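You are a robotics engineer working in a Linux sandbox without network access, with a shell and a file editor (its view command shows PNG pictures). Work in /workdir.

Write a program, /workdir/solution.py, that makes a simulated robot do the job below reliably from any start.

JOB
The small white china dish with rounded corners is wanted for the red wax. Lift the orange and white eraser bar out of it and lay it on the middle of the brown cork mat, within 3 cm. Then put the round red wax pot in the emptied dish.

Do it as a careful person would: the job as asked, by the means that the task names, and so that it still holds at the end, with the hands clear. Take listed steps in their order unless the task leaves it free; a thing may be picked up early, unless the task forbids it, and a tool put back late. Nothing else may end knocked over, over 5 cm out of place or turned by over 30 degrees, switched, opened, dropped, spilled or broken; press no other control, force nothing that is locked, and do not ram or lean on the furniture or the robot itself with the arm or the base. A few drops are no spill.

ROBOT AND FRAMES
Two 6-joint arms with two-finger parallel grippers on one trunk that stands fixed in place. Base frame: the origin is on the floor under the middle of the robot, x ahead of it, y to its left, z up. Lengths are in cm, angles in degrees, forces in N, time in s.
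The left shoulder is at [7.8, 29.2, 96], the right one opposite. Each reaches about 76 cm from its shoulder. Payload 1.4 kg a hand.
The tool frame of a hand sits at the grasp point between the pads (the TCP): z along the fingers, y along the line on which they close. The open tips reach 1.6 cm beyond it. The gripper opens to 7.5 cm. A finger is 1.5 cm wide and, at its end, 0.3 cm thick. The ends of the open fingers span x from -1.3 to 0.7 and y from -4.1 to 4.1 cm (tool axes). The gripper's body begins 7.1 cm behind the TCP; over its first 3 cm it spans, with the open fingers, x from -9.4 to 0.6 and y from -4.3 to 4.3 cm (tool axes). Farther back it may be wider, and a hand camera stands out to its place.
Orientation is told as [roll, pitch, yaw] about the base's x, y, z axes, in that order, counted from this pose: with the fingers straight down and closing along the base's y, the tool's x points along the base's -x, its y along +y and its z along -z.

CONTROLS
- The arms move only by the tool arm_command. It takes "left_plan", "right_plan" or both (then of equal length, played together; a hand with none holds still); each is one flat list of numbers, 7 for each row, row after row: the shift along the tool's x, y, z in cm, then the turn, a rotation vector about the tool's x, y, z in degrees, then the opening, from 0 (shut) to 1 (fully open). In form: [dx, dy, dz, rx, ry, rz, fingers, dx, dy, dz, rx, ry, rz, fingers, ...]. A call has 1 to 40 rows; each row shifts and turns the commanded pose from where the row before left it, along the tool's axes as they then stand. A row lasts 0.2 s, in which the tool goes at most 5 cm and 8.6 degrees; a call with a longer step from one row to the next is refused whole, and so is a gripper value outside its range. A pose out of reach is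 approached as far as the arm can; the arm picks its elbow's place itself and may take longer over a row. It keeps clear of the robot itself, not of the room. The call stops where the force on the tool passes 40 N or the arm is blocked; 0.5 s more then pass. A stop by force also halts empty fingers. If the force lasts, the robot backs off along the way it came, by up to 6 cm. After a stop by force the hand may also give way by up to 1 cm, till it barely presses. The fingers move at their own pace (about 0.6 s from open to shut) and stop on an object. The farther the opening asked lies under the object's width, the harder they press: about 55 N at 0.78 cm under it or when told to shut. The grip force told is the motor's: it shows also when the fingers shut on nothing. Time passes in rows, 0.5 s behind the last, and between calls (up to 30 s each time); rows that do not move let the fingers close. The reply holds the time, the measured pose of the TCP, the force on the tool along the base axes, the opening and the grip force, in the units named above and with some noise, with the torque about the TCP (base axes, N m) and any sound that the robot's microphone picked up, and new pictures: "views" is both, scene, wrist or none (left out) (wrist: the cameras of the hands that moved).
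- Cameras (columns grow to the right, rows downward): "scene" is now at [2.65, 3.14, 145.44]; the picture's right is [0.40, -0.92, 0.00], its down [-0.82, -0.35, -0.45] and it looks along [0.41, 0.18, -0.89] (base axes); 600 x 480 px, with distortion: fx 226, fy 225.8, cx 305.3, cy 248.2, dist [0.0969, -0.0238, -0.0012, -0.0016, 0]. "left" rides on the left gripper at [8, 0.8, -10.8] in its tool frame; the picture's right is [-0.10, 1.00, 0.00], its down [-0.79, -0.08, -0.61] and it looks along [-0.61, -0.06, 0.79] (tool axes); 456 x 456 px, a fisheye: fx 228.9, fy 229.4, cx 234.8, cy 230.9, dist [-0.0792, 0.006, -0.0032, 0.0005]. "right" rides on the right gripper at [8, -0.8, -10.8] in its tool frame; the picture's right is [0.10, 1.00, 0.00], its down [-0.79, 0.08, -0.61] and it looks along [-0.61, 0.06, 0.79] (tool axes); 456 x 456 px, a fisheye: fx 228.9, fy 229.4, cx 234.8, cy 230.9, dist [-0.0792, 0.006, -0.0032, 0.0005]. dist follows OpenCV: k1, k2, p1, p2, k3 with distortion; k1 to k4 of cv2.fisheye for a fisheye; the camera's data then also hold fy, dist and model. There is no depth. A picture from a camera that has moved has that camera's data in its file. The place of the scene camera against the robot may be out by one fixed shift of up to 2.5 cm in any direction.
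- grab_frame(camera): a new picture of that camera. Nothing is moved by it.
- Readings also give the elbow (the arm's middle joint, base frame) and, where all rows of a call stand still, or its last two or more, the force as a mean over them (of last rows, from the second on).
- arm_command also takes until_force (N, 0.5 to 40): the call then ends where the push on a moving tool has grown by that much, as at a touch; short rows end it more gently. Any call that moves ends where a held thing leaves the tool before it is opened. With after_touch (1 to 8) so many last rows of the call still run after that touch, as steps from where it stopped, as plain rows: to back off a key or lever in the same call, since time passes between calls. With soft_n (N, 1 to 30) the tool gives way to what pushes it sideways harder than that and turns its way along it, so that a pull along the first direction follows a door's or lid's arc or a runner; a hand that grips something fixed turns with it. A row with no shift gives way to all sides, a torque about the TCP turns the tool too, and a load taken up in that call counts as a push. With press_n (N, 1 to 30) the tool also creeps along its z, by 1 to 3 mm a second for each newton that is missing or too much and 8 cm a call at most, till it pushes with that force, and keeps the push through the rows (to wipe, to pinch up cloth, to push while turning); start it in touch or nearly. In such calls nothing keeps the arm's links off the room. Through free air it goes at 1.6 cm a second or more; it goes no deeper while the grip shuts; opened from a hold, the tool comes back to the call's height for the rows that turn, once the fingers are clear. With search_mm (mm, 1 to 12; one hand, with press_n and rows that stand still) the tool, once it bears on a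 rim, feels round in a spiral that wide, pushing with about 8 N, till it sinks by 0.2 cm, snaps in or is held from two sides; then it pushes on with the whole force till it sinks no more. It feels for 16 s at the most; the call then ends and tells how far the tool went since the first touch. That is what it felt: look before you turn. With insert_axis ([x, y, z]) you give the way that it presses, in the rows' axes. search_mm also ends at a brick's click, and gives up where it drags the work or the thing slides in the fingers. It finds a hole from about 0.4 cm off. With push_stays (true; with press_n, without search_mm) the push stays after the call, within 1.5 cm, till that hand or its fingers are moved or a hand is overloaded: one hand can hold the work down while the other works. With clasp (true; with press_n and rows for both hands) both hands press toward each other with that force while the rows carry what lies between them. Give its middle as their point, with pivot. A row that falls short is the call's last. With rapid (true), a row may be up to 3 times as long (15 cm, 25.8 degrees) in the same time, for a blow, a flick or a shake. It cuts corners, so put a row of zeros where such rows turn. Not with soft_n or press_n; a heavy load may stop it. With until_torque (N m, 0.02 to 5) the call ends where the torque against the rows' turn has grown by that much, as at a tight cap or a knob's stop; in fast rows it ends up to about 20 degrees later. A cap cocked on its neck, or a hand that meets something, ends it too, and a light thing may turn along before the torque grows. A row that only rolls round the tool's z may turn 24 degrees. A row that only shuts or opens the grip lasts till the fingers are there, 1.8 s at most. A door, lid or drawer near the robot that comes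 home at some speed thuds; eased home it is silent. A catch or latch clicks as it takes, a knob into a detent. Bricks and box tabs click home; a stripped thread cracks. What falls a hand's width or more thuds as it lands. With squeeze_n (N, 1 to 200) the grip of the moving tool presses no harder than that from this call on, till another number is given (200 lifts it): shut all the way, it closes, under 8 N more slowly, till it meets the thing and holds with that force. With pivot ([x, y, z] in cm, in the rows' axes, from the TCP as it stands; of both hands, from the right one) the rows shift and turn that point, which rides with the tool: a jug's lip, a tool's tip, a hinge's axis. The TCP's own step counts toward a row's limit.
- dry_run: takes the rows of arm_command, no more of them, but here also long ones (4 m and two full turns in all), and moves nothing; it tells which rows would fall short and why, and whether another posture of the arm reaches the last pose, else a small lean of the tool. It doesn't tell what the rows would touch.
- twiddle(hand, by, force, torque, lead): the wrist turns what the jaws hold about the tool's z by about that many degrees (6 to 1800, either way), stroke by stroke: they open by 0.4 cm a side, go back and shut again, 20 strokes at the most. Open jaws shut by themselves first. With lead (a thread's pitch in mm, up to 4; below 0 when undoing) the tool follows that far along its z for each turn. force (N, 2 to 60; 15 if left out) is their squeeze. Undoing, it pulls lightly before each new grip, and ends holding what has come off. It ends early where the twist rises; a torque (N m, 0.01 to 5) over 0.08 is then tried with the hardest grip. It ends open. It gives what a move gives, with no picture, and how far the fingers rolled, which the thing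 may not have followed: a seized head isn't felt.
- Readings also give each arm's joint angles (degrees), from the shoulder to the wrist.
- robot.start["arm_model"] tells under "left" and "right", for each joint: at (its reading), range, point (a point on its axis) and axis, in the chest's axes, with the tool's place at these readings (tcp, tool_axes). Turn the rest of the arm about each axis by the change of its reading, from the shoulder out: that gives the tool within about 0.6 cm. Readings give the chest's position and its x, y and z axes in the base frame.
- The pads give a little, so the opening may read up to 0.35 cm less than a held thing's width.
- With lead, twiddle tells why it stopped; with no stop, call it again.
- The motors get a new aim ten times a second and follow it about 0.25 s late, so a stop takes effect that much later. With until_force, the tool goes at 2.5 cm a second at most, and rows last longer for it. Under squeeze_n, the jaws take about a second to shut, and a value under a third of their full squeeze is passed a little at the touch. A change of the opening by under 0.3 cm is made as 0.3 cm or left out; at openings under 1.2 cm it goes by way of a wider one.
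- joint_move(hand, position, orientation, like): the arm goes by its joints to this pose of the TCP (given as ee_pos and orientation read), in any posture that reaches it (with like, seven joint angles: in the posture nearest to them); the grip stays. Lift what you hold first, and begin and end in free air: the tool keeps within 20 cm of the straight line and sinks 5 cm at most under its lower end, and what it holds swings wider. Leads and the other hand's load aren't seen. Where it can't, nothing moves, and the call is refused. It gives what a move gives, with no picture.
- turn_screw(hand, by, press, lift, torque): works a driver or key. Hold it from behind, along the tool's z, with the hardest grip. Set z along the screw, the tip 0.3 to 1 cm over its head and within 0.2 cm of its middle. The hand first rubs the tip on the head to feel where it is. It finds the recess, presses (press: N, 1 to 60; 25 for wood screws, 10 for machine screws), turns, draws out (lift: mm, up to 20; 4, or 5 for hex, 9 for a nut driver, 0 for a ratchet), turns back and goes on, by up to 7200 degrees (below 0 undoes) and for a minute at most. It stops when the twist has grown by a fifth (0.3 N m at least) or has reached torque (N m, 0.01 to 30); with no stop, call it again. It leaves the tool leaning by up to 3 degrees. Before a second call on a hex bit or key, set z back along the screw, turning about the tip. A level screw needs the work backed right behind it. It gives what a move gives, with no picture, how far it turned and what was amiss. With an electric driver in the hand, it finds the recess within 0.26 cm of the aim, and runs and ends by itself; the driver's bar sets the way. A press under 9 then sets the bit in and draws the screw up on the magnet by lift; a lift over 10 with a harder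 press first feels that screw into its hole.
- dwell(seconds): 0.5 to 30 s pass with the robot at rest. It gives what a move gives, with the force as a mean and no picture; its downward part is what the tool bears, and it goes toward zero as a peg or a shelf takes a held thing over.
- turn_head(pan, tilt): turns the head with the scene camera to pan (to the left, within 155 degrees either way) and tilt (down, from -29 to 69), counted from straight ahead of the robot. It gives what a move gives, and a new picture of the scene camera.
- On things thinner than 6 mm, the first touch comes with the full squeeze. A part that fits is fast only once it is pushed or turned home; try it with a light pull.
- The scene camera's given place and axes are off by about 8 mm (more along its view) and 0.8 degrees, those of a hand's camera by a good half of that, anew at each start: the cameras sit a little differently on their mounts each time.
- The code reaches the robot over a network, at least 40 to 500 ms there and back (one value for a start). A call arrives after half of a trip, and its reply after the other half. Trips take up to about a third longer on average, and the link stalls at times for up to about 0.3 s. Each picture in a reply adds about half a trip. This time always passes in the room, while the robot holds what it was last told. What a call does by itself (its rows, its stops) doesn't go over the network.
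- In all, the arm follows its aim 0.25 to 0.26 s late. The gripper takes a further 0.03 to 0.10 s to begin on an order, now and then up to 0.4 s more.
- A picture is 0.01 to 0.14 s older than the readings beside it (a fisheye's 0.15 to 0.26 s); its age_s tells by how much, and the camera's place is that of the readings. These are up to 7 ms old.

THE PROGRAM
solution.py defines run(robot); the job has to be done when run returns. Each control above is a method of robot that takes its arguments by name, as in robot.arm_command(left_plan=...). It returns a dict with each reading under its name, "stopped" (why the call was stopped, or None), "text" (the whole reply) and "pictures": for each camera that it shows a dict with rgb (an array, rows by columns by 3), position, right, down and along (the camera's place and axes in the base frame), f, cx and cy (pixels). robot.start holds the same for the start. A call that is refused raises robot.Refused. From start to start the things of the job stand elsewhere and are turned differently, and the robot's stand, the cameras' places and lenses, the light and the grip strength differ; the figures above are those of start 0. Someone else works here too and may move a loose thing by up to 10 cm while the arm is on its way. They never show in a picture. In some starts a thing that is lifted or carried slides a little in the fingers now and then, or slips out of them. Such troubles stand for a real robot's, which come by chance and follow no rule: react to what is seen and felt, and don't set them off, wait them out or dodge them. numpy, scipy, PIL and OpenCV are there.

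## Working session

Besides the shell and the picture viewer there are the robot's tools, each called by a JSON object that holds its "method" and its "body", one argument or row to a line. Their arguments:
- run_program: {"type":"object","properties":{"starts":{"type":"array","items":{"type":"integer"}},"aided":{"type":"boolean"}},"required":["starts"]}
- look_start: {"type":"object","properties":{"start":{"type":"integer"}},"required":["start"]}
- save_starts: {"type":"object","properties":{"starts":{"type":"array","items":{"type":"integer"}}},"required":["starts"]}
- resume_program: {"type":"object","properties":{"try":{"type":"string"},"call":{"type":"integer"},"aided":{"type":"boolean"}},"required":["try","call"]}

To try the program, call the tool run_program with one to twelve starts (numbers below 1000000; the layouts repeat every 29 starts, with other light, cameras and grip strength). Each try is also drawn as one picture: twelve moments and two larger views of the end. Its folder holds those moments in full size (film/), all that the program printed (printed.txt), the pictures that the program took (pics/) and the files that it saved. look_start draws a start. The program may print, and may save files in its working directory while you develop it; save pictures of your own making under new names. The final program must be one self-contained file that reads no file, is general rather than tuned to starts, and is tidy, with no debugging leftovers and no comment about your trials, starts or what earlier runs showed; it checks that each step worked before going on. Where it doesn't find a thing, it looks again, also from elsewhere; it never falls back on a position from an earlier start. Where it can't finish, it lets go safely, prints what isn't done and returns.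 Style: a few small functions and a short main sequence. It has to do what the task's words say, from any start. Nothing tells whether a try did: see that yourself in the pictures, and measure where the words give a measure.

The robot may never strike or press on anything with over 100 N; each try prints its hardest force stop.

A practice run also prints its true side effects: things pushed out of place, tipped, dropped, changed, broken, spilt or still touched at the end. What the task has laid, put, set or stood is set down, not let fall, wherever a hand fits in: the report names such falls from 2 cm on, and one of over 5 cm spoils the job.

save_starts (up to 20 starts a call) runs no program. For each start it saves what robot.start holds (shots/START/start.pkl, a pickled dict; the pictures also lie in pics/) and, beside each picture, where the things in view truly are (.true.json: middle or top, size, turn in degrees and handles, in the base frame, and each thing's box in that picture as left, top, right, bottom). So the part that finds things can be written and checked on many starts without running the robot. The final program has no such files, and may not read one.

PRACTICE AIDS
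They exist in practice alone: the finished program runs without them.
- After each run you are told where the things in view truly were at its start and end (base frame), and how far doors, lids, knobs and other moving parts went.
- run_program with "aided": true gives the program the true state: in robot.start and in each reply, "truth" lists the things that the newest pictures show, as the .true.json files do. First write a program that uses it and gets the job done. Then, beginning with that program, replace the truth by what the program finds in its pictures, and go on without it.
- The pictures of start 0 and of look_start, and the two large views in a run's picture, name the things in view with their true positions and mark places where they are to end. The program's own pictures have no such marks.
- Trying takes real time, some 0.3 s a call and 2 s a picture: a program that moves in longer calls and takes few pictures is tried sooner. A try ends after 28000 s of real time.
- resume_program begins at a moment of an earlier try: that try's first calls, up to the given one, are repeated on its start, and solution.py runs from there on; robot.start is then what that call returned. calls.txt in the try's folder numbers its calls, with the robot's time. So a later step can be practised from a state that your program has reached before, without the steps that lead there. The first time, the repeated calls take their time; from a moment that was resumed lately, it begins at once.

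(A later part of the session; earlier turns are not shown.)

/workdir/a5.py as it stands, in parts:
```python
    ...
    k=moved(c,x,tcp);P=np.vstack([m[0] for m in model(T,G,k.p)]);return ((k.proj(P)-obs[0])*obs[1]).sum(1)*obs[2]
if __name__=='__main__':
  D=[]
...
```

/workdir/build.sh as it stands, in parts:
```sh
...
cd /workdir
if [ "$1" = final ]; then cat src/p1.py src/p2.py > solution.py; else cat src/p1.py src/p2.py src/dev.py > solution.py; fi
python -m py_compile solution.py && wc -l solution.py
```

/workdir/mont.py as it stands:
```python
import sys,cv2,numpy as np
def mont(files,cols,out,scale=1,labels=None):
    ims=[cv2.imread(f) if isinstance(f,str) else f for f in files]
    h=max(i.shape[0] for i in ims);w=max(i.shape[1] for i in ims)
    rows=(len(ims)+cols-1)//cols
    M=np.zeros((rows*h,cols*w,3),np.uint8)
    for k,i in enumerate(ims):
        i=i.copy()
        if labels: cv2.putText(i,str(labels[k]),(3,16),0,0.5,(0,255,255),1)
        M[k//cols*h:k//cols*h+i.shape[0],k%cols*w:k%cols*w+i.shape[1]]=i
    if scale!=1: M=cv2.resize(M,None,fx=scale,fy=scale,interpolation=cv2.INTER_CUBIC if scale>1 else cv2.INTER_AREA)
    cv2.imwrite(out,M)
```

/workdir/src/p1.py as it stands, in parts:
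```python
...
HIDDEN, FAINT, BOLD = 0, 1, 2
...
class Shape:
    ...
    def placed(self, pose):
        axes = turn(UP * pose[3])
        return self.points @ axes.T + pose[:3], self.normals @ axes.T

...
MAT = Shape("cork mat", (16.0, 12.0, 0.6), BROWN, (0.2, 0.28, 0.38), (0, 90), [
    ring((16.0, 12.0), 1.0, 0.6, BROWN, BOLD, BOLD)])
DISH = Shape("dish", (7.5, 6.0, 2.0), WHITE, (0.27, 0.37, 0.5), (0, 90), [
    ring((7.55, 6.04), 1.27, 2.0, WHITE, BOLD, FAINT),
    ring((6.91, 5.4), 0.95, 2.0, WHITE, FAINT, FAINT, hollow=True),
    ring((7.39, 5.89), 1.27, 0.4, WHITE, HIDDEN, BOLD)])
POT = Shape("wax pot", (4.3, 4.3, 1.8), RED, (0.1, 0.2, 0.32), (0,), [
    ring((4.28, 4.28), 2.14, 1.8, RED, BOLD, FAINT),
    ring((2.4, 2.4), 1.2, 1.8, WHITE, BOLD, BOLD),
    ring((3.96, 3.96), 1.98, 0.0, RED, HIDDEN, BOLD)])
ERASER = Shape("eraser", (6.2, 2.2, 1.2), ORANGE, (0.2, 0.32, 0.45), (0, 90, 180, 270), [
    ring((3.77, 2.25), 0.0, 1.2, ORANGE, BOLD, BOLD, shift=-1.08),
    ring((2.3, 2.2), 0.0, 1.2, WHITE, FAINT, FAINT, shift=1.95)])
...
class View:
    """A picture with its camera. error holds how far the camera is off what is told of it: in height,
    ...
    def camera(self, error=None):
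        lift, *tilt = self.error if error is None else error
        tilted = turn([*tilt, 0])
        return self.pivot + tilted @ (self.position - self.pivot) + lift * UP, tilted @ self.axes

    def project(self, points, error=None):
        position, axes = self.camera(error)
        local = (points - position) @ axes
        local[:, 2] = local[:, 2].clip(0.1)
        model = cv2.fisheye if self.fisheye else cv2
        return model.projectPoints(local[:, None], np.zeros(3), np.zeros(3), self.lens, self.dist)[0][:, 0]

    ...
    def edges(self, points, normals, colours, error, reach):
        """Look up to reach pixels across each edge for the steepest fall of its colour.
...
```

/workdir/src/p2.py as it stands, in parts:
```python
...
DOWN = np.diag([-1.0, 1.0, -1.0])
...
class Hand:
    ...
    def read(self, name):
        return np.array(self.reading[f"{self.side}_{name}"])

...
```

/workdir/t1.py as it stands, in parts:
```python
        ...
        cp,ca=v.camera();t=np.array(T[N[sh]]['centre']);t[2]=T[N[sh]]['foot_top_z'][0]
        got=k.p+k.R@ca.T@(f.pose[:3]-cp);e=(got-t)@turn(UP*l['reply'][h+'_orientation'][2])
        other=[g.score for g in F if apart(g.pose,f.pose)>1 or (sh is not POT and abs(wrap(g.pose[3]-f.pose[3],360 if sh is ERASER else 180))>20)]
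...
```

```bash
cd /workdir && cut -c1-190 runs/006_start0/log.txt
```

```text
1 t2.7 r survey>park>travel>go tip [ 27.60 -38.92  96.58] miss [-0.40  0.08  0.08] yaw -0 lean 1 w 7.5 g 0.1 F [-3.9  2.3 -2.6] 
2 t5.3 l survey>park>travel>go tip [28.08 39.23 96.15] miss [ 0.08  0.23 -0.35] yaw 0 lean 1 w 7.5 g 0.2 F [ 1.8  0.4 -0.1] 
3 turn_head {'pan': 0, 'tilt': 56}
      find dish ok 0.63/0.21 [ 48.29   0.69  76.00 134.90] [ 0.12 -0.00 -0.02] n 6
      find cork mat ok 1.00/0.48 [ 43.93  17.48  76.00 134.64] [-0.00 -0.07  0.05] n 12
      find eraser ok 1.00/0.65 [ 47.88   0.62  76.40 313.59] [ 0.02 -0.09  0.04] n 16
      find wax pot ok 0.57/0.21 [ 51.92 -15.53  76.00  19.55] [ 0.03 -0.08  0.07] n 22
4 t11.9 r gauge>travel>go tip [37.49  8.68 84.12] miss [ 0.29 -0.36  0.51] yaw 51 lean 26 w 3.8 g 0.1 F [-1.4 -2.7  0.5] 
5 t12.9 r gauge>sight>look tip [37.53  8.70 84.13]  yaw 51 lean 27 w 3.8 g 0.0 F [-1.9 -3.6 -0.1] 
      find cork mat ok 0.89/0.49 [ 44.28  19.20  76.01 135.42] [-0.36 -0.19  1.02] n 11
6 t14.6 r gauge>travel>go tip [40.13 14.14 81.39] miss [0.18 0.36 0.28] yaw 52 lean 27 w 3.8 g 0.0 F [ -6.7 -11.7  -0.2] 
7 t15.6 r gauge>sight>look tip [40.13 14.18 81.41]  yaw 52 lean 27 w 3.8 g 0.1 F [-4.4 -5.9  0.2] 
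      find cork mat ok 0.93/0.36 [ 44.28  19.30  76.00 135.31] [-0.49  0.03  0.92] n 11
      mount [ 0.18  0.16 -0.09]
8 t16.9 r gauge>clear_for>park>travel>rise>go tip [39.83 13.90 82.74] miss [-0.30 -0.28 -1.26] yaw 52 lean 26 w 3.8 g 0.1 F [ 0.3 -1.  -1.3] 
9 t17.9 r gauge>clear_for>park>travel>rise>go tip [39.79 13.94 83.64] miss [-0.03  0.04 -0.36] yaw 52 lean 25 w 3.8 g 0.1 F [ 4.6  4.1 -1.3] 
10 t22.5 r gauge>clear_for>park>travel>go tip [ 27.72 -38.62  96.66] miss [-0.28  0.38  0.16] yaw -0 lean 1 w 3.8 g 0.2 F [-3.8  3.  -3.5] 
11 t25.1 l gauge>travel>go tip [38.00 20.64 84.23] miss [-0.41 -0.30  0.63] yaw -16 lean 10 w 3.8 g 0.0 F [-4.5  1.3 -0.6] 
12 t26.1 l gauge>sight>look tip [38.05 20.62 84.22]  yaw -16 lean 10 w 3.8 g 0.1 F [-3.5  2.7 -0.8] 
      find cork mat ok 0.90/0.56 [ 43.53  18.42  76.01 133.11] [-0.50  0.30  0.79] n 17
13 t27.6 l gauge>travel>go tip [39.83 19.59 81.33] miss [0.08 0.11 0.22] yaw -16 lean 10 w 3.8 g 0.2 F [-4.7  2.8  0.8] 
14 t28.6 l gauge>sight>look tip [39.83 19.57 81.33]  yaw -16 lean 10 w 3.8 g 0.2 F [-3.7  1.1  1. ] 
      find cork mat ok 0.91/0.54 [ 43.64  18.47  76.00 132.97] [-0.49  0.63  0.53] n 21
      mount [-0.44  0.07  0.41]
15 t30.5 l carry_out>pick>travel>rise>go tip [39.82 19.61 83.09] miss [-0.02  0.03 -0.91] yaw -16 lean 9 w 3.41 g 0.0 F [ 0.6  0.5 -1.7] 
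16 t31.5 l carry_out>pick>travel>rise>go tip [39.89 19.54 84.07] miss [ 0.07 -0.07  0.07] yaw -16 lean 9 w 3.41 g 0.1 F [-0.8  1.3 -2.8] 
17 t33.7 l carry_out>pick>travel>go tip [48.06  0.60 85.05] miss [ 0.18 -0.03  1.05] yaw -46 lean 17 w 3.41 g 0.0 F [-9.8  7.4 -1.2] 
18 t34.7 l carry_out>pick>steer>aim>sight>look tip [48.10  0.59 85.06]  yaw -46 lean 17 w 3.41 g 0.0 F [-6.2  4.1 -0.4] 
      find dish ok 0.99/0.43 [ 48.37   1.30  75.99 133.08] [-0.15  0.77  0.32] n 16
      find eraser ok 1.00/0.63 [ 48.33   1.36  76.43 313.18] [-0.21  0.67  0.21] n 21
19 t36.6 l carry_out>pick>steer>go tip [48.29  0.92 82.38] miss [-0.04 -0.44  0.51] yaw -46 lean 18 w 3.41 g 0.1 F [ 4.6 -4.8  2. ] 
20 t37.6 l carry_out>pick>steer>aim>sight>look tip [48.23  0.92 82.31]  yaw -46 lean 18 w 3.41 g 0.0 F [-0.3 -1.   2.6] 
      find dish ok 1.00/0.15 [ 48.54   1.51  76.00 133.55] [-0.15  0.73  0.06] n 13
      find eraser ok 1.00/0.64 [ 48.48   1.57  76.44 313.69] [-0.20  0.63  0.00] n 13
21 t39.2 l carry_out>pick>steer>go tip [48.68  1.77 80.46] miss [0.21 0.21 0.08] yaw -46 lean 18 w 3.41 g 0.0 F [ 0.7 -0.5  2.5] 
22 t40.2 l carry_out>pick>steer>aim>sight>look tip [48.68  1.77 80.46]  yaw -46 lean 18 w 3.41 g 0.1 F [ 0.4 -0.5  2.4] 
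      find dish ok 0.92/0.49 [ 48.52   1.52  76.00 133.38] [-0.15  0.95  0.01] n 13
      find eraser ok 1.00/0.64 [ 48.45   1.57  76.42 313.53] [-0.18  0.85 -0.01] n 13
23 t41.5 l carry_out>pick>steer>go tip [48.51  1.69 79.15] miss [ 0.06  0.12 -0.02] yaw -46 lean 18 w 3.41 g 0.1 F [ 1.4 -0.1  2.1] 
24 t42.6 l carry_out>pick>steer>aim>sight>look tip [48.50  1.69 79.14]  yaw -46 lean 18 w 3.41 g 0.0 F [-0.3 -0.2  1.7] 
      find dish ok 0.84/0.49 [ 48.41   1.34  76.00 133.42] [-0.14  0.87  0.15] n 21
      find eraser ok 1.00/0.61 [ 48.35   1.37  76.41 313.56] [-0.17  0.75  0.13] n 13
25 t44.0 l carry_out>pick>steer>go tip [48.39  1.62 79.02] miss [ 0.04  0.25 -0.13] yaw -46 lean 17 w 3.41 g 0.0 F [-2.9  2.9  2.2] 
26 t45.0 l carry_out>pick>steer>aim>sight>look tip [48.39  1.62 79.02]  yaw -46 lean 17 w 3.41 g 0.1 F [-2.7  1.8  1.5] 
      find dish ok 0.85/0.50 [ 48.33   1.28  76.00 133.50] [-0.14  0.91  0.22] n 17
      find eraser ok 0.98/0.61 [ 48.30   1.29  76.39 313.53] [-0.15  0.82  0.14] n 9
27 t46.4 l carry_out>pick>steer>go tip [48.22  1.31 78.92] miss [-0.08  0.02 -0.22] yaw -46 lean 17 w 3.41 g 0.1 F [-8.8  6.   0.4] 
28 t47.4 l carry_out>pick>steer>aim>sight>look tip [48.23  1.31 78.94]  yaw -46 lean 17 w 3.41 g 0.1 F [-5.8  4.8  0.2] 
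      find dish ok 0.82/0.12 [ 48.34   1.28  76.00 133.72] [-0.16  0.84  0.28] n 19
      find eraser ok 1.00/0.57 [ 48.31   1.28  76.39 313.46] [-0.16  0.79  0.17] n 9
29 t49.8 l carry_out>pick>lower tip [48.50  1.10 77.20] miss [ 0.20 -0.18  0.37] yaw -46 lean 17 w 3.41 g 0.0 F [-1.   0.9  1.7] 
30 t50.8 l carry_out>pick>lower tip [48.32  1.26 76.70] miss [ 0.02 -0.02 -0.13] yaw -46 lean 17 w 3.41 g 0.0 F [ 2.9 -0.6  1.6] 
31 t51.8 l carry_out>pick>aim>sight>look tip [48.32  1.27 76.70]  yaw -46 lean 17 w 3.41 g 0.0 F [ 1.1 -1.3  2.4] 
      find dish ok 0.67/0.31 [ 48.36   1.29  76.00 132.89] [-0.17  1.11  0.37] n 13
      find eraser ok 0.96/0.61 [ 48.30   1.36  76.41 313.42] [-0.18  1.04  0.35] n 17
32 t54.3 l carry_out>pick>grip tip [48.27  1.17 76.69]  yaw -46 lean 17 w 2.15 g 18.4 F [ 2.  -2.2  1.8] 
33 t56.1 l carry_out>put>rise>go tip [47.61  1.61 78.94] miss [-0.66  0.44 -1.76] yaw -46 lean 16 w 2.15 g 18.1 F [ 1.9 -1.  -1.9] 
34 t57.3 l carry_out>put>rise>go tip [47.62  1.53 80.59] miss [ 0.01 -0.08 -0.11] yaw -46 lean 16 w 2.15 g 18.1 F [ 1.4  0.6 -2.2] 
35 t60.5 l carry_out>put>go tip [43.82 18.17 81.21] miss [ 0.18 -0.31  0.51] yaw -47 lean 16 w 2.15 g 18.2 F [ 2.  -1.8 -0.1] 
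36 t61.5 l carry_out>put>steer>aim>sight>look tip [43.81 18.18 81.21]  yaw -47 lean 16 w 2.15 g 18.3 F [ 3.7 -1.6 -0.5] 
      find cork mat ok 0.90/0.41 [ 44.41  18.75  76.00 133.34] [-0.19  1.24  0.33] n 11
      fit eraser 0.91 [ 43.96  17.96  80.71 -46.39] [-0.18  1.08  0.30]
37 t62.9 l carry_out>put>steer>go tip [44.55 18.88 81.14] miss [ 0.29 -0.09  0.75] yaw -47 lean 17 w 2.15 g 18.0 F [-1.3 -0.6  0.6] 
38 t63.9 l carry_out>put>steer>aim>sight>look tip [44.55 18.88 81.14]  yaw -47 lean 17 w 2.15 g 18.4 F [-0.2 -0.1  1.3] 
      find cork mat ok 0.89/0.38 [ 44.33  18.71  76.00 133.28] [-0.10  0.75  0.45] n 13
      fit eraser 0.87 [ 44.55  18.81  80.86 -46.59] [-0.11  0.74  0.48]
39 t65.4 l carry_out>put>steer>go tip [44.39 18.79 79.45] miss [0.07 0.02 0.18] yaw -47 lean 17 w 2.15 g 18.2 F [ 0.1 -0.9  2.5] 
40 t66.4 l carry_out>put>steer>aim>sight>look tip [44.39 18.81 79.46]  yaw -47 lean 17 w 2.15 g 18.2 F [1.  0.2 1.3] 
      find cork mat ok 0.85/0.35 [ 44.31  18.57  76.00 133.12] [-0.06  0.78  0.39] n 13
      fit eraser 0.90 [ 44.38  18.74  79.17 -46.95] [-0.06  0.78  0.42]
41 t68.8 l carry_out>put>lower tip [44.43 18.76 76.82] miss [0.11 0.12 0.09] yaw -47 lean 17 w 2.15 g 18.4 F [ 0.2 -0.6  2.9] 
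42 t69.8 l carry_out>put>aim>sight>look tip [44.42 18.73 76.83]  yaw -47 lean 17 w 2.15 g 18.5 F [0.7 0.1 1.8] 
      find cork mat ok 0.80/0.21 [ 44.30  18.49  76.00 133.04] [-0.02  0.85  0.45] n 11
      fit eraser 0.90 [ 44.39  18.68  76.52 -46.83] [-0.03  0.78  0.51]
43 t71.7 l carry_out>put>grip tip [44.53 18.71 76.85]  yaw -47 lean 18 w 4.04 g 0.1 F [ 1.9 -0.6  1.9] 
44 t73.9 l carry_out>put>rise>go tip [43.91 18.94 81.71] miss [-0.62  0.23 -1.29] yaw -47 lean 16 w 4.04 g 0.1 F [-0.2 -0.4 -2.7] 
45 t75.1 l carry_out>put>rise>go tip [43.92 18.90 82.96] miss [ 0.01 -0.04 -0.04] yaw -47 lean 16 w 4.04 g 0.0 F [ 3.1 -1.5 -3.5] 
46 t76.1 l carry_out>put>sight>look tip [43.90 18.97 83.05]  yaw -47 lean 16 w 4.04 g 0.1 F [-0.1  0.2 -2.3] 
      find cork mat ok 0.93/0.49 [ 44.27  18.58  76.00 133.23] [-0.18  1.18  0.32] n 9
      find eraser ok 1.00/0.66 [ 44.39  18.79  76.55 313.05] [-0.13  1.05  0.33] n 10
47 t77.5 l carry_out>pick>clear_for>park>travel>rise>go tip [43.89 18.92 83.95] miss [-0.02 -0.06 -0.05] yaw -47 lean 16 w 4.04 g 0.1 F [ 1.1 -0.3 -2.4] 
48 t80.4 l carry_out>pick>clear_for>park>travel>go tip [28.18 38.81 96.51] miss [ 0.18 -0.19  0.01] yaw -0 lean 1 w 4.04 g 0.0 F [-1.  -0.7 -1.6] 
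49 t83.6 r carry_out>pick>travel>go tip [ 51.67 -15.82  84.31] miss [-0.25 -0.30  0.31] yaw 20 lean 18 w 6.2 g 0.1 F [ 2.9  0.9 -0.1] 
50 t84.6 r carry_out>pick>steer>aim>sight>look tip [ 51.83 -15.79  84.30]  yaw 20 lean 18 w 6.2 g 0.1 F [-1.9 -1.   1.9] 
      find wax pot ok 0.75/0.21 [ 53.04 -14.12  75.99  44.74] [ 0.11  1.11 -0.94] n 15
51 t86.3 r carry_out>pick>steer>go tip [ 52.85 -14.32  81.63] miss [-0.20 -0.20  0.17] yaw 20 lean 20 w 6.2 g 0.2 F [-4.5 -1.9  1.4] 
52 t87.4 r carry_out>pick>steer>aim>sight>look tip [ 52.85 -14.32  81.64]  yaw 20 lean 20 w 6.2 g 0.1 F [-4.3 -2.2 -0.2] 
      find wax pot NO 0.40/0.02 [ 61.25 -16.53  76.00  86.14] [ 0.09  1.32 -0.68] n 7
   SETBACK the wax pot is not in sight
53 t89.0 r carry_out>grip tip [ 52.86 -14.31  81.64]  yaw 20 lean 20 w 6.2 g 0.0 F [-4.6 -2.1  0.2] 
54 t90.0 r carry_out>rise>go tip [ 52.53 -14.40  82.61] miss [-0.33 -0.09 -1.39] yaw 20 lean 19 w 6.2 g 0.1 F [-2.8 -1.3 -1.8] 
55 t91.0 r carry_out>rise>go tip [ 52.68 -14.29  84.12] miss [0.15 0.10 0.12] yaw 20 lean 19 w 6.2 g 0.2 F [ 3.   0.2 -1.7] 
56 t92.1 r carry_out>sight>look tip [ 52.69 -14.29  84.11]  yaw 20 lean 19 w 6.2 g 0.0 F [ 1.8  0.  -0.7] 
      find wax pot NO 0.55/0.06 [ 61.11 -16.52  76.00  15.54] [-0.06  1.58 -0.42] n 12
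   SETBACK the wax pot is not in sight
57 t95.8 r carry_out>survey>park>travel>go tip [ 28.64 -38.58  96.83] miss [0.64 0.42 0.33] yaw -0 lean 1 w 6.2 g 0.2 F [ 0.3  0.6 -0.1] 
58 turn_head {'pan': 0, 'tilt': 56}
      find dish ok 0.57/0.36 [ 47.69   1.23  76.00 135.64] [-0.13  0.00  0.07] n 14
      find cork mat ok 1.00/0.48 [ 43.68  17.33  76.00 134.51] [-0.13 -0.05  0.12] n 11
      find wax pot ok 0.50/0.15 [ 59.55 -17.91  76.00  28.12] [-0.11 -0.04  0.17] n 21
59 t101.2 r carry_out>pick>travel>go tip [ 59.01 -18.16  84.20] miss [-0.54 -0.26  0.20] yaw 10 lean 24 w 6.2 g 0.1 F [-11.3  -3.   -1.1] 
60 t102.3 r carry_out>pick>steer>aim>sight>look tip [ 59.01 -18.15  84.21]  yaw 10 lean 24 w 6.2 g 0.1 F [-6.7 -2.  -1. ] 
      find wax pot ok 0.73/0.01 [ 61.19 -16.54  76.00  29.99] [ 0.12  1.53 -1.07] n 7
61 t103.9 r carry_out>pick>steer>go tip [ 61.32 -16.60  81.61] miss [ 0.13 -0.06  0.08] yaw 10 lean 24 w 6.2 g 0.1 F [-14.2  -4.1  -1. ] 
62 t105.0 r carry_out>pick>steer>aim>sight>look tip [ 61.36 -16.59  81.65]  yaw 10 lean 24 w 6.2 g 0.1 F [-9.2 -2.3 -0.4] 
      find wax pot ok 0.71/0.08 [ 60.98 -16.57  76.00  17.63] [-0.00  1.89 -1.32] n 8
63 t106.4 r carry_out>pick>steer>go tip [ 60.75 -16.60  79.52] miss [-0.23 -0.03 -0.52] yaw 10 lean 24 w 6.2 g 0.0 F [6.3 0.3 0.5] 
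64 t107.4 r carry_out>pick>steer>aim>sight>look tip [ 60.74 -16.59  79.49]  yaw 10 lean 24 w 6.2 g 0.1 F [ 4.9 -0.2  0.4] 
      find wax pot ok 0.70/0.00 [ 61.06 -16.49  76.00  27.31] [ 0.02  2.16 -1.21] n 7
65 t108.6 r carry_out>pick>steer>go tip [ 61.10 -16.49  79.37] miss [0.03 0.00 0.54] yaw 10 lean 24 w 6.2 g 0.1 F [-15.   -5.3   0.1] 
66 t109.6 r carry_out>pick>steer>aim>sight>look tip [ 61.10 -16.50  79.36]  yaw 10 lean 24 w 6.2 g 0.1 F [-8.9 -1.8  1.1] 
      find wax pot ok 0.68/0.01 [ 61.00 -16.54  76.00  27.34] [ 0.06  2.47 -1.46] n 8
67 t111.5 r carry_out>pick>lower tip [ 61.40 -16.46  78.66] miss [0.39 0.08 2.13] yaw 10 lean 25 w 6.2 g 0.0 F [-8.7 -2.7 -0.9] STOP stopped in row 4 (right hand): the force on the tool chan
68 t112.5 r carry_out>pick>aim>sight>look tip [ 61.45 -16.42  78.69]  yaw 10 lean 25 w 6.2 g 0.1 F [-1.1  0.2 -0.1] 
      find wax pot ok 0.67/0.00 [ 61.00 -16.59  76.00  21.27] [ 0.01  2.11 -1.45] n 7
   SETBACK the fingers did not get round the wax pot
69 t114.2 r carry_out>grip tip [ 61.46 -16.42  78.64]  yaw 10 lean 25 w 6.2 g 0.0 F [-1.  -0.3  0.2] 
70 t115.5 r carry_out>rise>go tip [ 61.08 -16.60  82.77] miss [-0.38 -0.18 -1.23] yaw 10 lean 24 w 6.2 g 0.1 F [-6.5 -1.7 -2.9] 
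71 t116.5 r carry_out>rise>go tip [ 61.10 -16.57  84.17] miss [0.02 0.03 0.17] yaw 10 lean 24 w 6.2 g 0.0 F [-3.  -0.8 -2.5] 
72 t117.5 r carry_out>sight>look tip [ 61.11 -16.57  84.19]  yaw 10 lean 24 w 6.2 g 0.0 F [-0.2  0.1 -1.1] 
      find wax pot ok 0.72/0.05 [ 61.17 -16.52  76.00  21.29] [-0.03  2.21 -1.38] n 10
73 t118.9 r carry_out>pick>travel>go tip [ 61.42 -16.56  84.42] miss [ 0.26 -0.04  0.42] yaw 10 lean 29 w 6.2 g 0.1 F [13.   2.1  0.3] 
74 t119.9 r carry_out>pick>steer>aim>sight>look tip [ 61.37 -16.55  84.32]  yaw 10 lean 28 w 6.2 g 0.0 F [7.  1.7 0.1] 
      find wax pot ok 0.72/0.06 [ 61.14 -16.48  76.00  21.32] [-0.11  2.31 -1.52] n 9
75 t121.4 r carry_out>pick>steer>go tip [ 61.31 -16.53  82.01] miss [ 0.16 -0.05  0.43] yaw 10 lean 29 w 6.2 g 0.0 F [-1.9 -1.3  0.6] 
76 t122.4 r carry_out>pick>steer>aim>sight>look tip [ 61.31 -16.50  82.04]  yaw 10 lean 29 w 6.2 g 0.0 F [ 4.  -0.2  0.8] 
      find wax pot ok 0.71/0.00 [ 61.10 -16.55  76.00  21.36] [-0.06  2.21 -1.42] n 8
77 t123.9 r carry_out>pick>steer>go tip [ 61.32 -16.37  80.92] miss [0.23 0.18 0.84] yaw 10 lean 29 w 6.2 g 0.1 F [ 1.9 -0.1  1.2] 
78 t124.9 r carry_out>pick>steer>aim>sight>look tip [ 61.32 -16.37  80.92]  yaw 10 lean 29 w 6.2 g 0.0 F [2.  0.3 1.2] 
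      find wax pot ok 0.72/0.25 [ 61.07 -16.54  76.00  20.30] [ 0.04  2.01 -1.29] n 6
79 t126.4 r carry_out>pick>steer>go tip [ 61.21 -16.45  79.37] miss [0.15 0.09 0.49] yaw 10 lean 30 w 6.2 g 0.2 F [1.1 0.2 1.2] 
80 t127.4 r carry_out>pick>steer>aim>sight>look tip [ 61.20 -16.45  79.36]  yaw 10 lean 30 w 6.2 g 0.0 F [0.1 0.  2.6] 
      find wax pot ok 0.74/0.32 [ 61.14 -16.58  76.00  20.57] [ 0.11  2.23 -1.28] n 6
81 t129.6 r carry_out>pick>lower tip [ 61.04 -16.52  76.60] miss [-0.10  0.07  0.03] yaw 10 lean 30 w 6.2 g 0.1 F [-0.9 -0.2  3.2] 
82 t130.7 r carry_out>pick>aim>sight>look tip [ 61.05 -16.53  76.62]  yaw 10 lean 30 w 6.2 g 0.1 F [-0.2 -0.1  2.4] 
      find wax pot ok 0.68/0.32 [ 61.09 -16.70  76.00  42.57] [ 0.08  1.81 -0.84] n 8
83 t133.3 r carry_out>pick>grip tip [ 61.09 -16.56  76.58]  yaw 10 lean 29 w 4.21 g 19.5 F [-6.1 -1.8  1.9] 
84 t135.1 r carry_out>put>rise>go tip [ 60.23 -16.71  78.36] miss [-0.87 -0.15 -2.34] yaw 10 lean 27 w 4.21 g 19.7 F [ 1.8 -0.5 -2.2] 
85 t136.5 r carry_out>put>rise>go tip [ 60.29 -16.69  80.67] miss [ 0.07  0.02 -0.03] yaw 10 lean 27 w 4.21 g 18.8 F [-1.4 -0.7 -3.1] 
86 t140.3 r carry_out>put>go tip [48.15  1.00 80.92] miss [ 0.45 -0.23  0.22] yaw 45 lean 28 w 4.21 g 19.7 F [-2.  -2.4 -0.9] 
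87 t141.4 r carry_out>put>steer>aim>sight>look tip [48.14  1.02 80.95]  yaw 45 lean 28 w 4.21 g 19.6 F [ 1.1  0.9 -0.7] 
      find dish ok 0.71/0.49 [ 48.23   2.73  76.01 135.81] [-0.26  0.82  1.04] n 19
      fit wax pot 0.63 [48.20  1.12 79.96 77.43] [-0.27  1.00  0.78]
88 t143.0 r carry_out>put>steer>go tip [48.29  2.87 81.55] miss [0.17 0.26 1.22] yaw 46 lean 28 w 4.21 g 19.6 F [-6.3 -5.9 -0.1] 
89 t144.0 r carry_out>put>steer>aim>sight>look tip [48.28  2.88 81.56]  yaw 46 lean 28 w 4.21 g 19.0 F [-4.4 -4.3  0.8] 
      find dish ok 0.83/0.37 [ 48.24   2.75  76.01 136.00] [-0.20  0.82  0.74] n 19
      fit wax pot 0.73 [48.26  2.92 81.07 78.21] [-0.21  0.93  0.64]
90 t145.5 r carry_out>put>steer>go tip [48.39  2.77 79.53] miss [0.11 0.05 0.26] yaw 45 lean 28 w 4.21 g 20.0 F [-4.8 -3.3  2.5] 
91 t146.5 r carry_out>put>steer>aim>sight>look tip [48.32  2.86 79.53]  yaw 46 lean 28 w 4.21 g 19.8 F [-0.4 -1.2  2. ] 
      find dish ok 0.69/0.35 [ 48.28   2.66  76.01 135.66] [-0.18  0.75  0.80] n 15
      fit wax pot 0.63 [48.33  2.89 78.98 78.17] [-0.18  0.87  0.77]
92 t147.8 r carry_out>put>steer>go tip [48.11  2.61 78.99] miss [-0.15 -0.02 -0.28] yaw 45 lean 28 w 4.21 g 20.0 F [-1.6 -0.5  1.3] 
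93 t148.8 r carry_out>put>steer>aim>sight>look tip [48.11  2.60 78.99]  yaw 45 lean 28 w 4.21 g 19.9 F [ 0.3 -0.1  0.7] 
      find dish ok 0.63/0.33 [ 48.35   2.60  76.00 136.07] [-0.20 -0.05  1.05] n 13
      fit wax pot 0.62 [48.17  2.69 78.40 78.11] [-0.21  0.19  0.90]
94 t150.1 r carry_out>put>steer>go tip [48.17  2.50 78.99] miss [-0.11  0.01 -0.27] yaw 45 lean 27 w 4.21 g 19.2 F [-2.  -2.4 -0.3] 
95 t151.1 r carry_out>put>steer>aim>sight>look tip [48.17  2.50 78.98]  yaw 45 lean 27 w 4.21 g 19.6 F [-1.7 -1.2  0. ] 
      find dish ok 0.64/0.27 [ 48.39   2.55  76.00 135.80] [-0.21 -0.07  1.18] n 9
      fit wax pot 0.64 [48.24  2.65 78.38 78.01] [-0.21  0.20  1.03]
96 t153.2 r carry_out>put>lower tip [48.46  2.52 77.41] miss [0.13 0.12 0.62] yaw 45 lean 27 w 4.21 g 19.5 F [-1.2  0.9  1.4] 
97 t154.4 r carry_out>put>lower tip [48.40  2.46 76.83] miss [0.07 0.06 0.03] yaw 45 lean 27 w 4.21 g 19.3 F [3.4 2.8 4.2] 
98 t155.4 r carry_out>put>aim>sight>look tip [48.40  2.46 76.83]  yaw 45 lean 27 w 4.21 g 19.2 F [0.4 1.2 2.7] 
      find dish ok 0.71/0.33 [ 48.35   2.50  76.00 134.77] [-0.21  0.26  1.28] n 9
      fit wax pot 0.48 [48.61  2.74 76.14 77.85] [-0.20  0.32  1.31]
99 t157.1 r carry_out>put>grip tip [48.47  2.45 76.85]  yaw 45 lean 27 w 5.02 g 0.1 F [-0.6  0.1  2. ] 
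100 t159.3 r carry_out>put>rise>go tip [48.00  2.01 81.17] miss [-0.47 -0.45 -1.83] yaw 45 lean 25 w 5.01 g 0.0 F [-0.7 -0.5 -2.9] 
101 t160.5 r carry_out>put>rise>go tip [48.03  1.98 82.90] miss [ 0.03 -0.03 -0.10] yaw 45 lean 25 w 5.01 g 0.2 F [-1.3 -0.5 -1.8] 
102 t161.6 r carry_out>put>sight>look tip [48.03  1.99 82.90]  yaw 45 lean 25 w 5.01 g 0.1 F [-0.1  0.1 -2.2] 
      find dish ok 1.00/0.38 [ 48.34   2.55  76.00 135.78] [-0.29  0.56  0.82] n 17
      find wax pot ok 0.81/0.00 [ 48.30   2.39  76.33 438.36] [-0.22  0.61  0.80] n 7
103 t163.0 r park>travel>rise>go tip [48.02  1.96 84.03] miss [-0.03 -0.03  0.03] yaw 45 lean 26 w 5.01 g 0.1 F [-0.4  0.2 -2.2] 
104 t167.0 r park>travel>go tip [ 28.41 -38.91  96.44] miss [ 0.41  0.09 -0.06] yaw 0 lean 2 w 5.01 g 0.0 F [0.9 0.2 0.2] 
cpu 7.9
```

View /workdir/runs/006_start0/film.png

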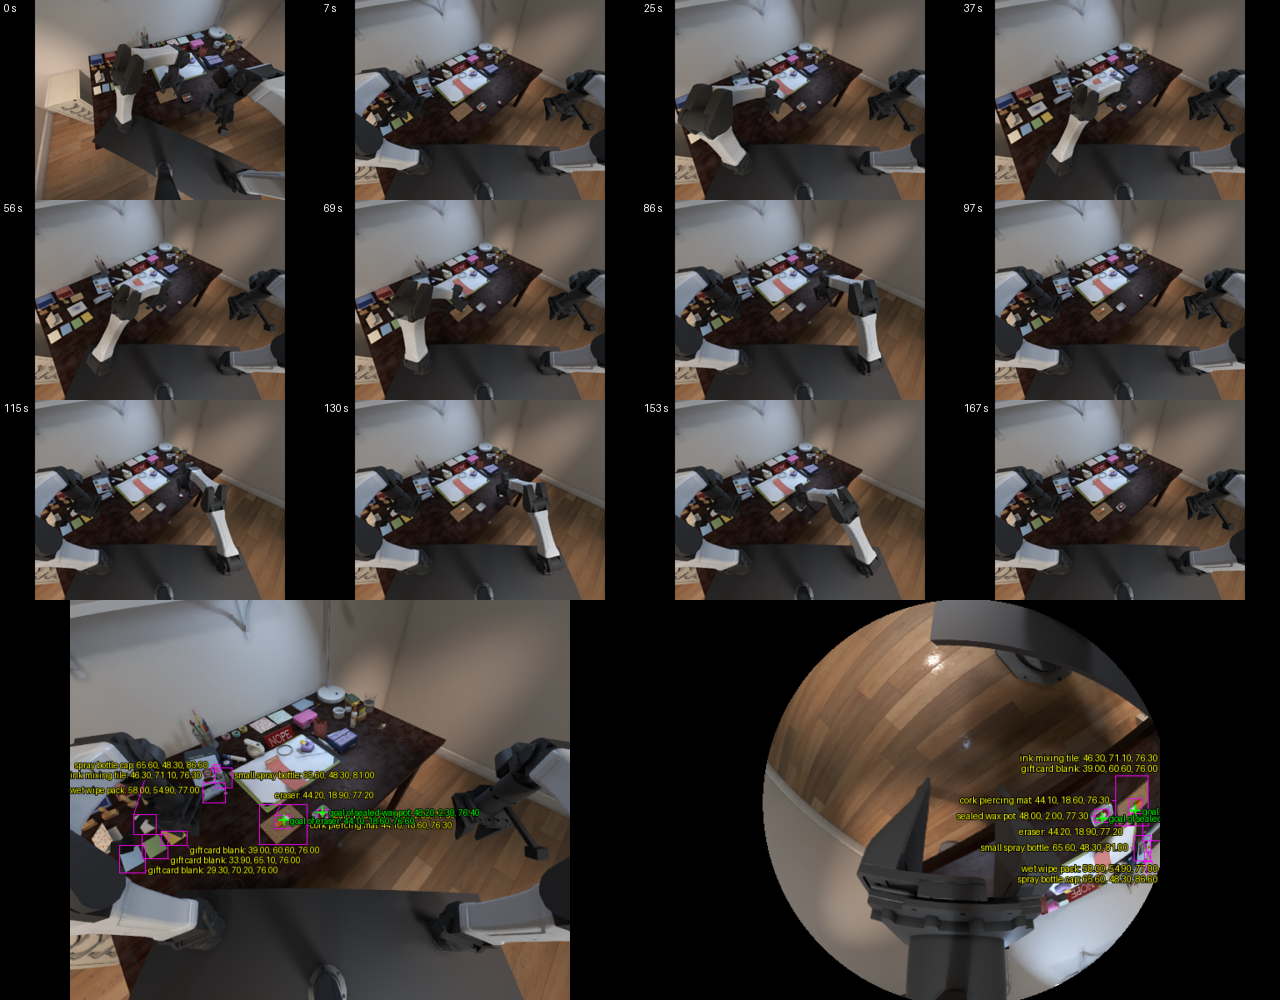

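```bash
cd /workdir && cat > ov.py <<'E'
import sys,pickle,numpy as np,cv2,glob
sys.path.insert(0,'src')
exec(open('src/p1.py').read()+open('src/p2.py').read())
from mont import mont
SH={s.name:s for s in (MAT,DISH,POT,ERASER)}
def load(run): return {l['n']:l for l in pickle.load(open(f'runs/{run}/log.pkl','rb'))}
def view_of(l,spread=(0.7,2.2,2.2)):
    c,p=next(iter(l['pics'].items()));p=dict(p,rgb=cv2.imdecode(p['rgb'],1))
    if c=='scene': return View(p)
    r=l['reply'];R=Rotation.from_euler('xyz',r[c+'_orientation'],degrees=True).as_matrix()@DOWN
    return View(p,np.array(r[c+'_ee_pos']),R@l['mount'],l['error'],spread)
def overlay(v,fits,size=400,half=None,centre=None):
    pts=[];
    for name,f in fits:
        sh=SH[name];pose=f[1];err=f[2]
        P,Nn=sh.placed(pose);facing=((v.camera(err)[0]-P)*Nn).sum(1)>0;used=np.where(facing,sh.near,sh.far)>=FAINT
        found,across,clear=v.edges(P[used],Nn[used],sh.colours[used],err,1.75);px=v.project(P[used],err)
        ok=clear*(np.abs(((px-found)*across).sum(1))<1);pts.append((px,ok))
    if centre is None: centre=pts[-1][0].mean(0)
    half=half or max(30,np.ptp(pts[-1][0],axis=0).max()*0.9);S=size/2/half
    M=np.array([[S,0,-(centre[0]-half)*S],[0,S,-(centre[1]-half)*S]])
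    im=cv2.warpAffine(v.rgb[...,::-1],M,(size,size),flags=cv2.INTER_CUBIC)
    for px,ok in pts:
        for q,o in zip(px@M[:,:2].T+M[:,2],ok): cv2.circle(im,(int(q[0]*16),int(q[1]*16)),24,(0,255,0) if o>.7 else (0,255,255) if o>0.2 else (255,0,255),-1,cv2.LINE_AA,4)
    return im
if __name__=='__main__':
    ims=[];lab=[];full='-f' in sys.argv
    for a in [a for a in sys.argv[1:] if a!='-f']:
        run,ns=a.split(':');L=load(run)
        for n in ns.split(','):
            l=L[int(n)];v=view_of(l);F=l.get('fits',[])
            ims.append(overlay(v,F,456,228,(228,228)) if full or not F else overlay(v,F));lab.append(f"{run[4:]}:{n} "+' '.join('%.2f'%f[0] for _,f in F))
    mont(ims,min(4,len(ims)),'v/o.png',labels=lab)
E
python ov.py 006_start0:50,52,56,66,82,87,95,98
```

```text
(no output)
```

View /workdir/v/o.png

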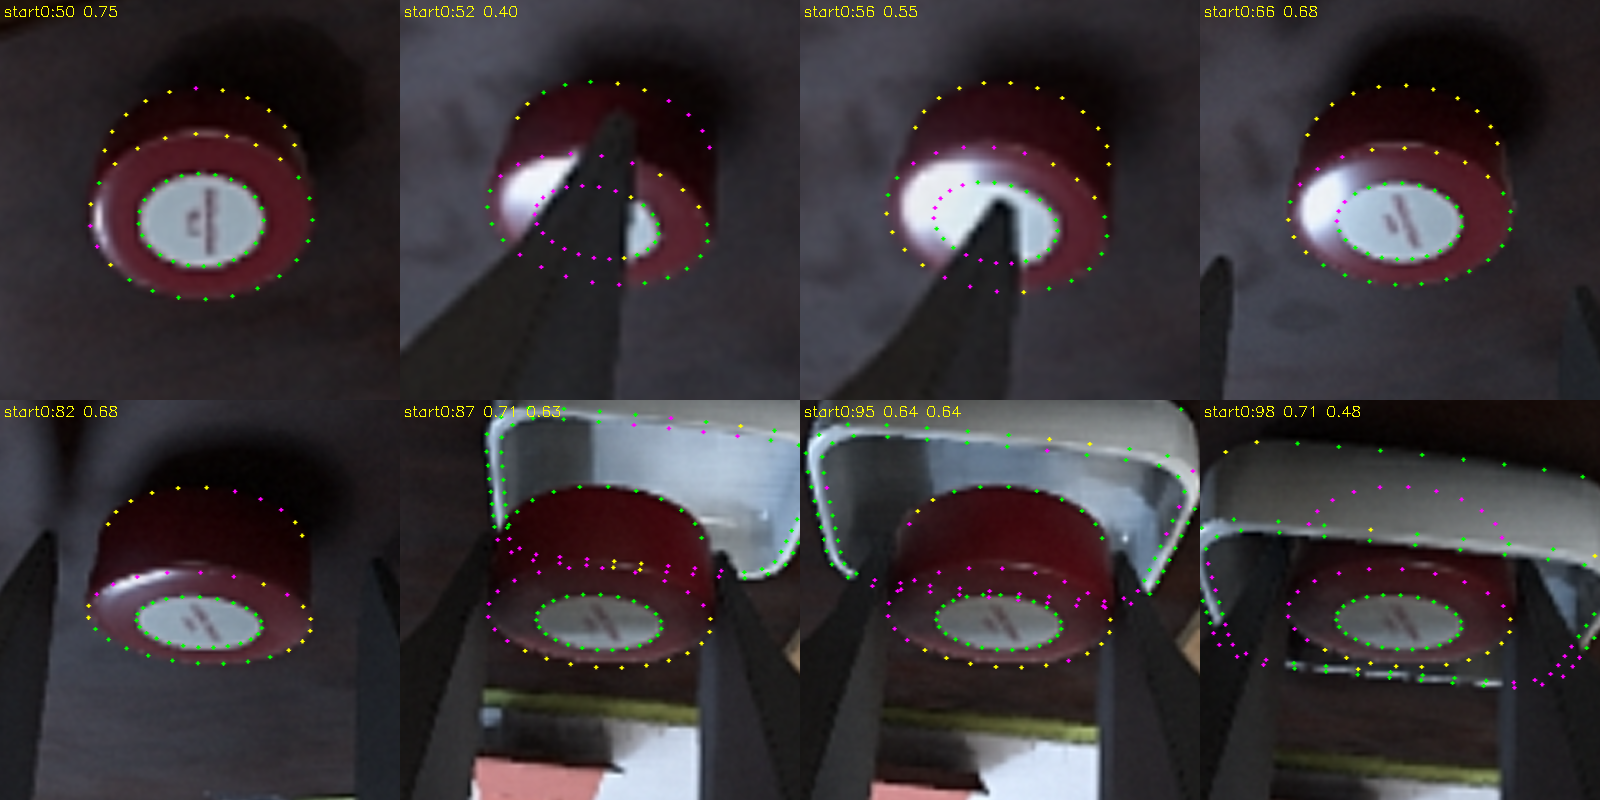

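```bash
cd /workdir && grep -E "lower|rise|grip" runs/006_start8/log.txt | cut -c1-170; python - <<'E'
import pickle,numpy as np
np.set_printoptions(precision=1,suppress=True,linewidth=200)
L={l['n']:l for l in pickle.load(open('/workdir/runs/006_start0/log.pkl','rb'))}
for n in [27,29,30,32,33,34,79,81,83,84,85]:
    l=L[n];print(n,l['where'],np.array(l['reply'][l['side']+'_joint angles']),l['reply'][l['side']+'_ee_pos'])
print(L[67]['reply']['text'][:600])
E
```

```text
6 t12.8 r gauge>travel>rise>go tip [40.63  5.89 83.65] miss [ 0.05  0.02 -0.35] yaw 46 lean 29 w 3.81 g 0.0 F [-2.9 -4.2 -2.5] 
9 t15.6 r gauge>clear_for>park>travel>rise>go tip [40.68  9.24 82.40] miss [-0.17 -0.10 -1.60] yaw 47 lean 29 w 3.81 g 0.0 F [ 2.   1.9 -2.2] 
10 t16.3 r gauge>clear_for>park>travel>rise>go tip [40.75  9.38 84.36] miss [0.07 0.14 0.36] yaw 47 lean 29 w 3.81 g 0.1 F [ 0.3 -0.4 -3. ] 
16 t26.8 l carry_out>pick>travel>rise>go tip [43.83 16.85 82.79] miss [-0.25  0.09 -1.21] yaw -20 lean 9 w 3.39 g 0.0 F [ 0.2  0.4 -3.1] 
17 t27.6 l carry_out>pick>travel>rise>go tip [44.01 16.77 84.25] miss [ 0.19 -0.08  0.25] yaw -20 lean 9 w 3.39 g 0.0 F [-4.   1.4 -2.4] 
30 t42.2 l carry_out>pick>lower tip [52.25 -1.89 77.51] miss [ 0.28 -0.07  0.52] yaw -44 lean 29 w 3.39 g 0.0 F [-0.4 -0.1  1.8] 
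31 t43.2 l carry_out>pick>lower tip [52.06 -1.77 76.91] miss [ 0.09  0.05 -0.08] yaw -44 lean 29 w 3.39 g 0.0 F [ 0.4 -0.2  1.4] 
33 t46.0 l carry_out>pick>grip tip [52.15 -1.68 76.97]  yaw -44 lean 29 w 2.1 g 17.0 F [-1.5  0.7  1.3] 
34 t47.4 l carry_out>put>rise>go tip [51.51 -1.19 78.77] miss [-0.64  0.49 -1.93] yaw -44 lean 27 w 2.1 g 17.4 F [-0.6 -0.7 -2.5] 
35 t48.4 l carry_out>put>rise>go tip [51.55 -1.23 80.67] miss [ 0.04 -0.04 -0.03] yaw -44 lean 27 w 2.1 g 17.3 F [ 3.4 -1.9 -2.1] 
42 t57.8 l carry_out>put>lower tip [47.89 15.16 77.19] miss [0.11 0.03 0.27] yaw -45 lean 30 w 2.1 g 17.7 F [-1.1  1.2  2.5] 
43 t58.6 l carry_out>put>lower tip [47.86 15.19 77.06] miss [0.07 0.05 0.13] yaw -45 lean 30 w 2.1 g 17.6 F [3.  0.2 3.1] 
45 t61.0 l carry_out>put>grip tip [47.85 15.18 77.09]  yaw -45 lean 30 w 4.02 g 0.1 F [0.2 0.8 1.9] 
46 t62.8 l carry_out>put>rise>go tip [47.34 15.30 81.56] miss [-0.51  0.12 -1.44] yaw -45 lean 29 w 4.02 g 0.1 F [ 1.1  0.  -2.4] 
47 t63.8 l carry_out>put>rise>go tip [47.40 15.32 82.99] miss [ 0.06  0.02 -0.01] yaw -45 lean 29 w 4.02 g 0.0 F [-4.4  0.4 -2.9] 
49 t65.7 l carry_out>pick>clear_for>park>travel>rise>go tip [47.40 15.28 83.99] miss [-0.02 -0.02 -0.01] yaw -45 lean 29 w 4.02 g 0.0 F [-2.2  1.  -1.5] 
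59 t80.9 r carry_out>pick>lower tip [49.90 -8.29 76.65] miss [0.11 0.17 0.20] yaw 40 lean 22 w 6.21 g 0.1 F [-0.9 -1.   1.7] 
60 t81.7 r carry_out>pick>lower tip [49.78 -8.45 76.38] miss [-0.02  0.02 -0.07] yaw 40 lean 22 w 6.21 g 0.0 F [ 1.4 -0.1  1.6] 
62 t85.2 r carry_out>pick>grip tip [49.81 -8.44 76.41]  yaw 40 lean 24 w 4.2 g 19.9 F [2.5 1.6 3.6] 
63 t86.8 r carry_out>put>rise>go tip [49.12 -8.74 78.98] miss [-0.69 -0.30 -1.72] yaw 40 lean 22 w 4.2 g 20.1 F [ 0.7  0.3 -2.7] 
64 t87.8 r carry_out>put>rise>go tip [49.13 -8.76 80.66] miss [ 0.01 -0.02 -0.04] yaw 40 lean 22 w 4.2 g 19.8 F [ 0.5 -0.9 -3.4] 
73 t98.0 r carry_out>put>lower tip [51.48 -0.79 77.21] miss [0.23 0.19 0.54] yaw 46 lean 22 w 4.2 g 19.6 F [-2.5 -2.   1.8] 
74 t99.0 r carry_out>put>lower tip [51.35 -0.84 76.68] miss [0.10 0.14 0.02] yaw 46 lean 23 w 4.2 g 20.0 F [3.1 2.4 2.3] 
76 t101.3 r carry_out>put>grip tip [51.43 -0.80 76.69]  yaw 46 lean 22 w 5.01 g 0.0 F [3.8 2.  1.9] 
77 t103.3 r carry_out>put>rise>go tip [50.85 -1.18 81.04] miss [-0.58 -0.39 -1.96] yaw 46 lean 20 w 5.01 g 0.0 F [-0.7 -0.8 -2.3] 
78 t104.3 r carry_out>put>rise>go tip [50.92 -1.14 83.10] miss [0.06 0.04 0.10] yaw 46 lean 20 w 5.01 g 0.0 F [-0.3 -0.8 -2.6] 
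80 t106.2 r park>travel>rise>go tip [50.85 -1.13 83.89] miss [-0.07 -0.00 -0.11] yaw 46 lean 21 w 5.01 g 0.0 F [-1.7 -1.2 -3.7] 
27 carry_out>pick>steer>go [ 34.1  53.4   0.   66.5  42.5  87.  -11.6] [47.89, 1.61, 80.5]
29 carry_out>pick>lower [ 34.2  55.4   0.   66.9  39.8  87.  -11.6] [48.17, 1.4, 78.8]
30 carry_out>pick>lower [ 34.1  55.3   0.   68.1  38.8  87.  -11.6] [47.99, 1.56, 78.3]
32 carry_out>pick>grip [ 34.2  55.    0.   68.7  38.2  86.7 -11.6] [47.94, 1.47, 78.3]
33 carry_out>put>rise>go [ 34.1  53.2   0.   66.5  44.1  86.7 -11.7] [47.32, 1.89, 80.57]
34 carry_out>put>rise>go [ 34.2  52.3   0.   64.3  47.2  86.7 -11.7] [47.33, 1.81, 82.22]
79 carry_out>pick>steer>go [14.7 57.7  0.  60.3 34.1 93.8  3.3] [60.48, -16.58, 80.63]
81 carry_out>pick>lower [14.6 59.6  0.  63.4 29.2 93.8  3.4] [60.31, -16.65, 77.8]
83 carry_out>pick>grip [14.5 59.6  0.  63.4 29.  93.5  3.4] [60.37, -16.69, 77.8]
84 carry_out>put>rise>go [14.6 58.3  0.  60.9 35.3 93.5  3.4] [59.56, -16.83, 79.61]
85 carry_out>put>rise>go [14.6 57.   0.  57.9 39.7 93.5  3.4] [59.63, -16.81, 81.93]
time: 111.5
left_ee_pos: [28.25, 38.87, 98.27]
left_orientation: [-1.9, -0.8, -0.2]
left_force: [-0.3, 0.1, -0.1]
left_torque: [-0.03, -0.01, 0.0]
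left_width: 4.04
left_gripper_force: 0.0
left_joint angles: [-19.7, 1.8, 0.0, 102.0, 76.1, 87.9, -19.9]
left_elbow: [8.7, 30.9, 122.39]
right_ee_pos: [60.78, -16.6, 79.96]
right_orientation: [-0.9, -23.0, 10.5]
right_force: [-8.7, -2.7, -0.9]
right_torque: [0.03, -0.01, 0.03]
right_width: 6.2
right_gripper_force: 0.0
right_joint angles: [14.2, 65.7, 0.0, 45.0, 46.4, 92.3, 3.3]
right_elbow: [31.31, -23.59, 106.88]
right joints allow a turn about the 
```

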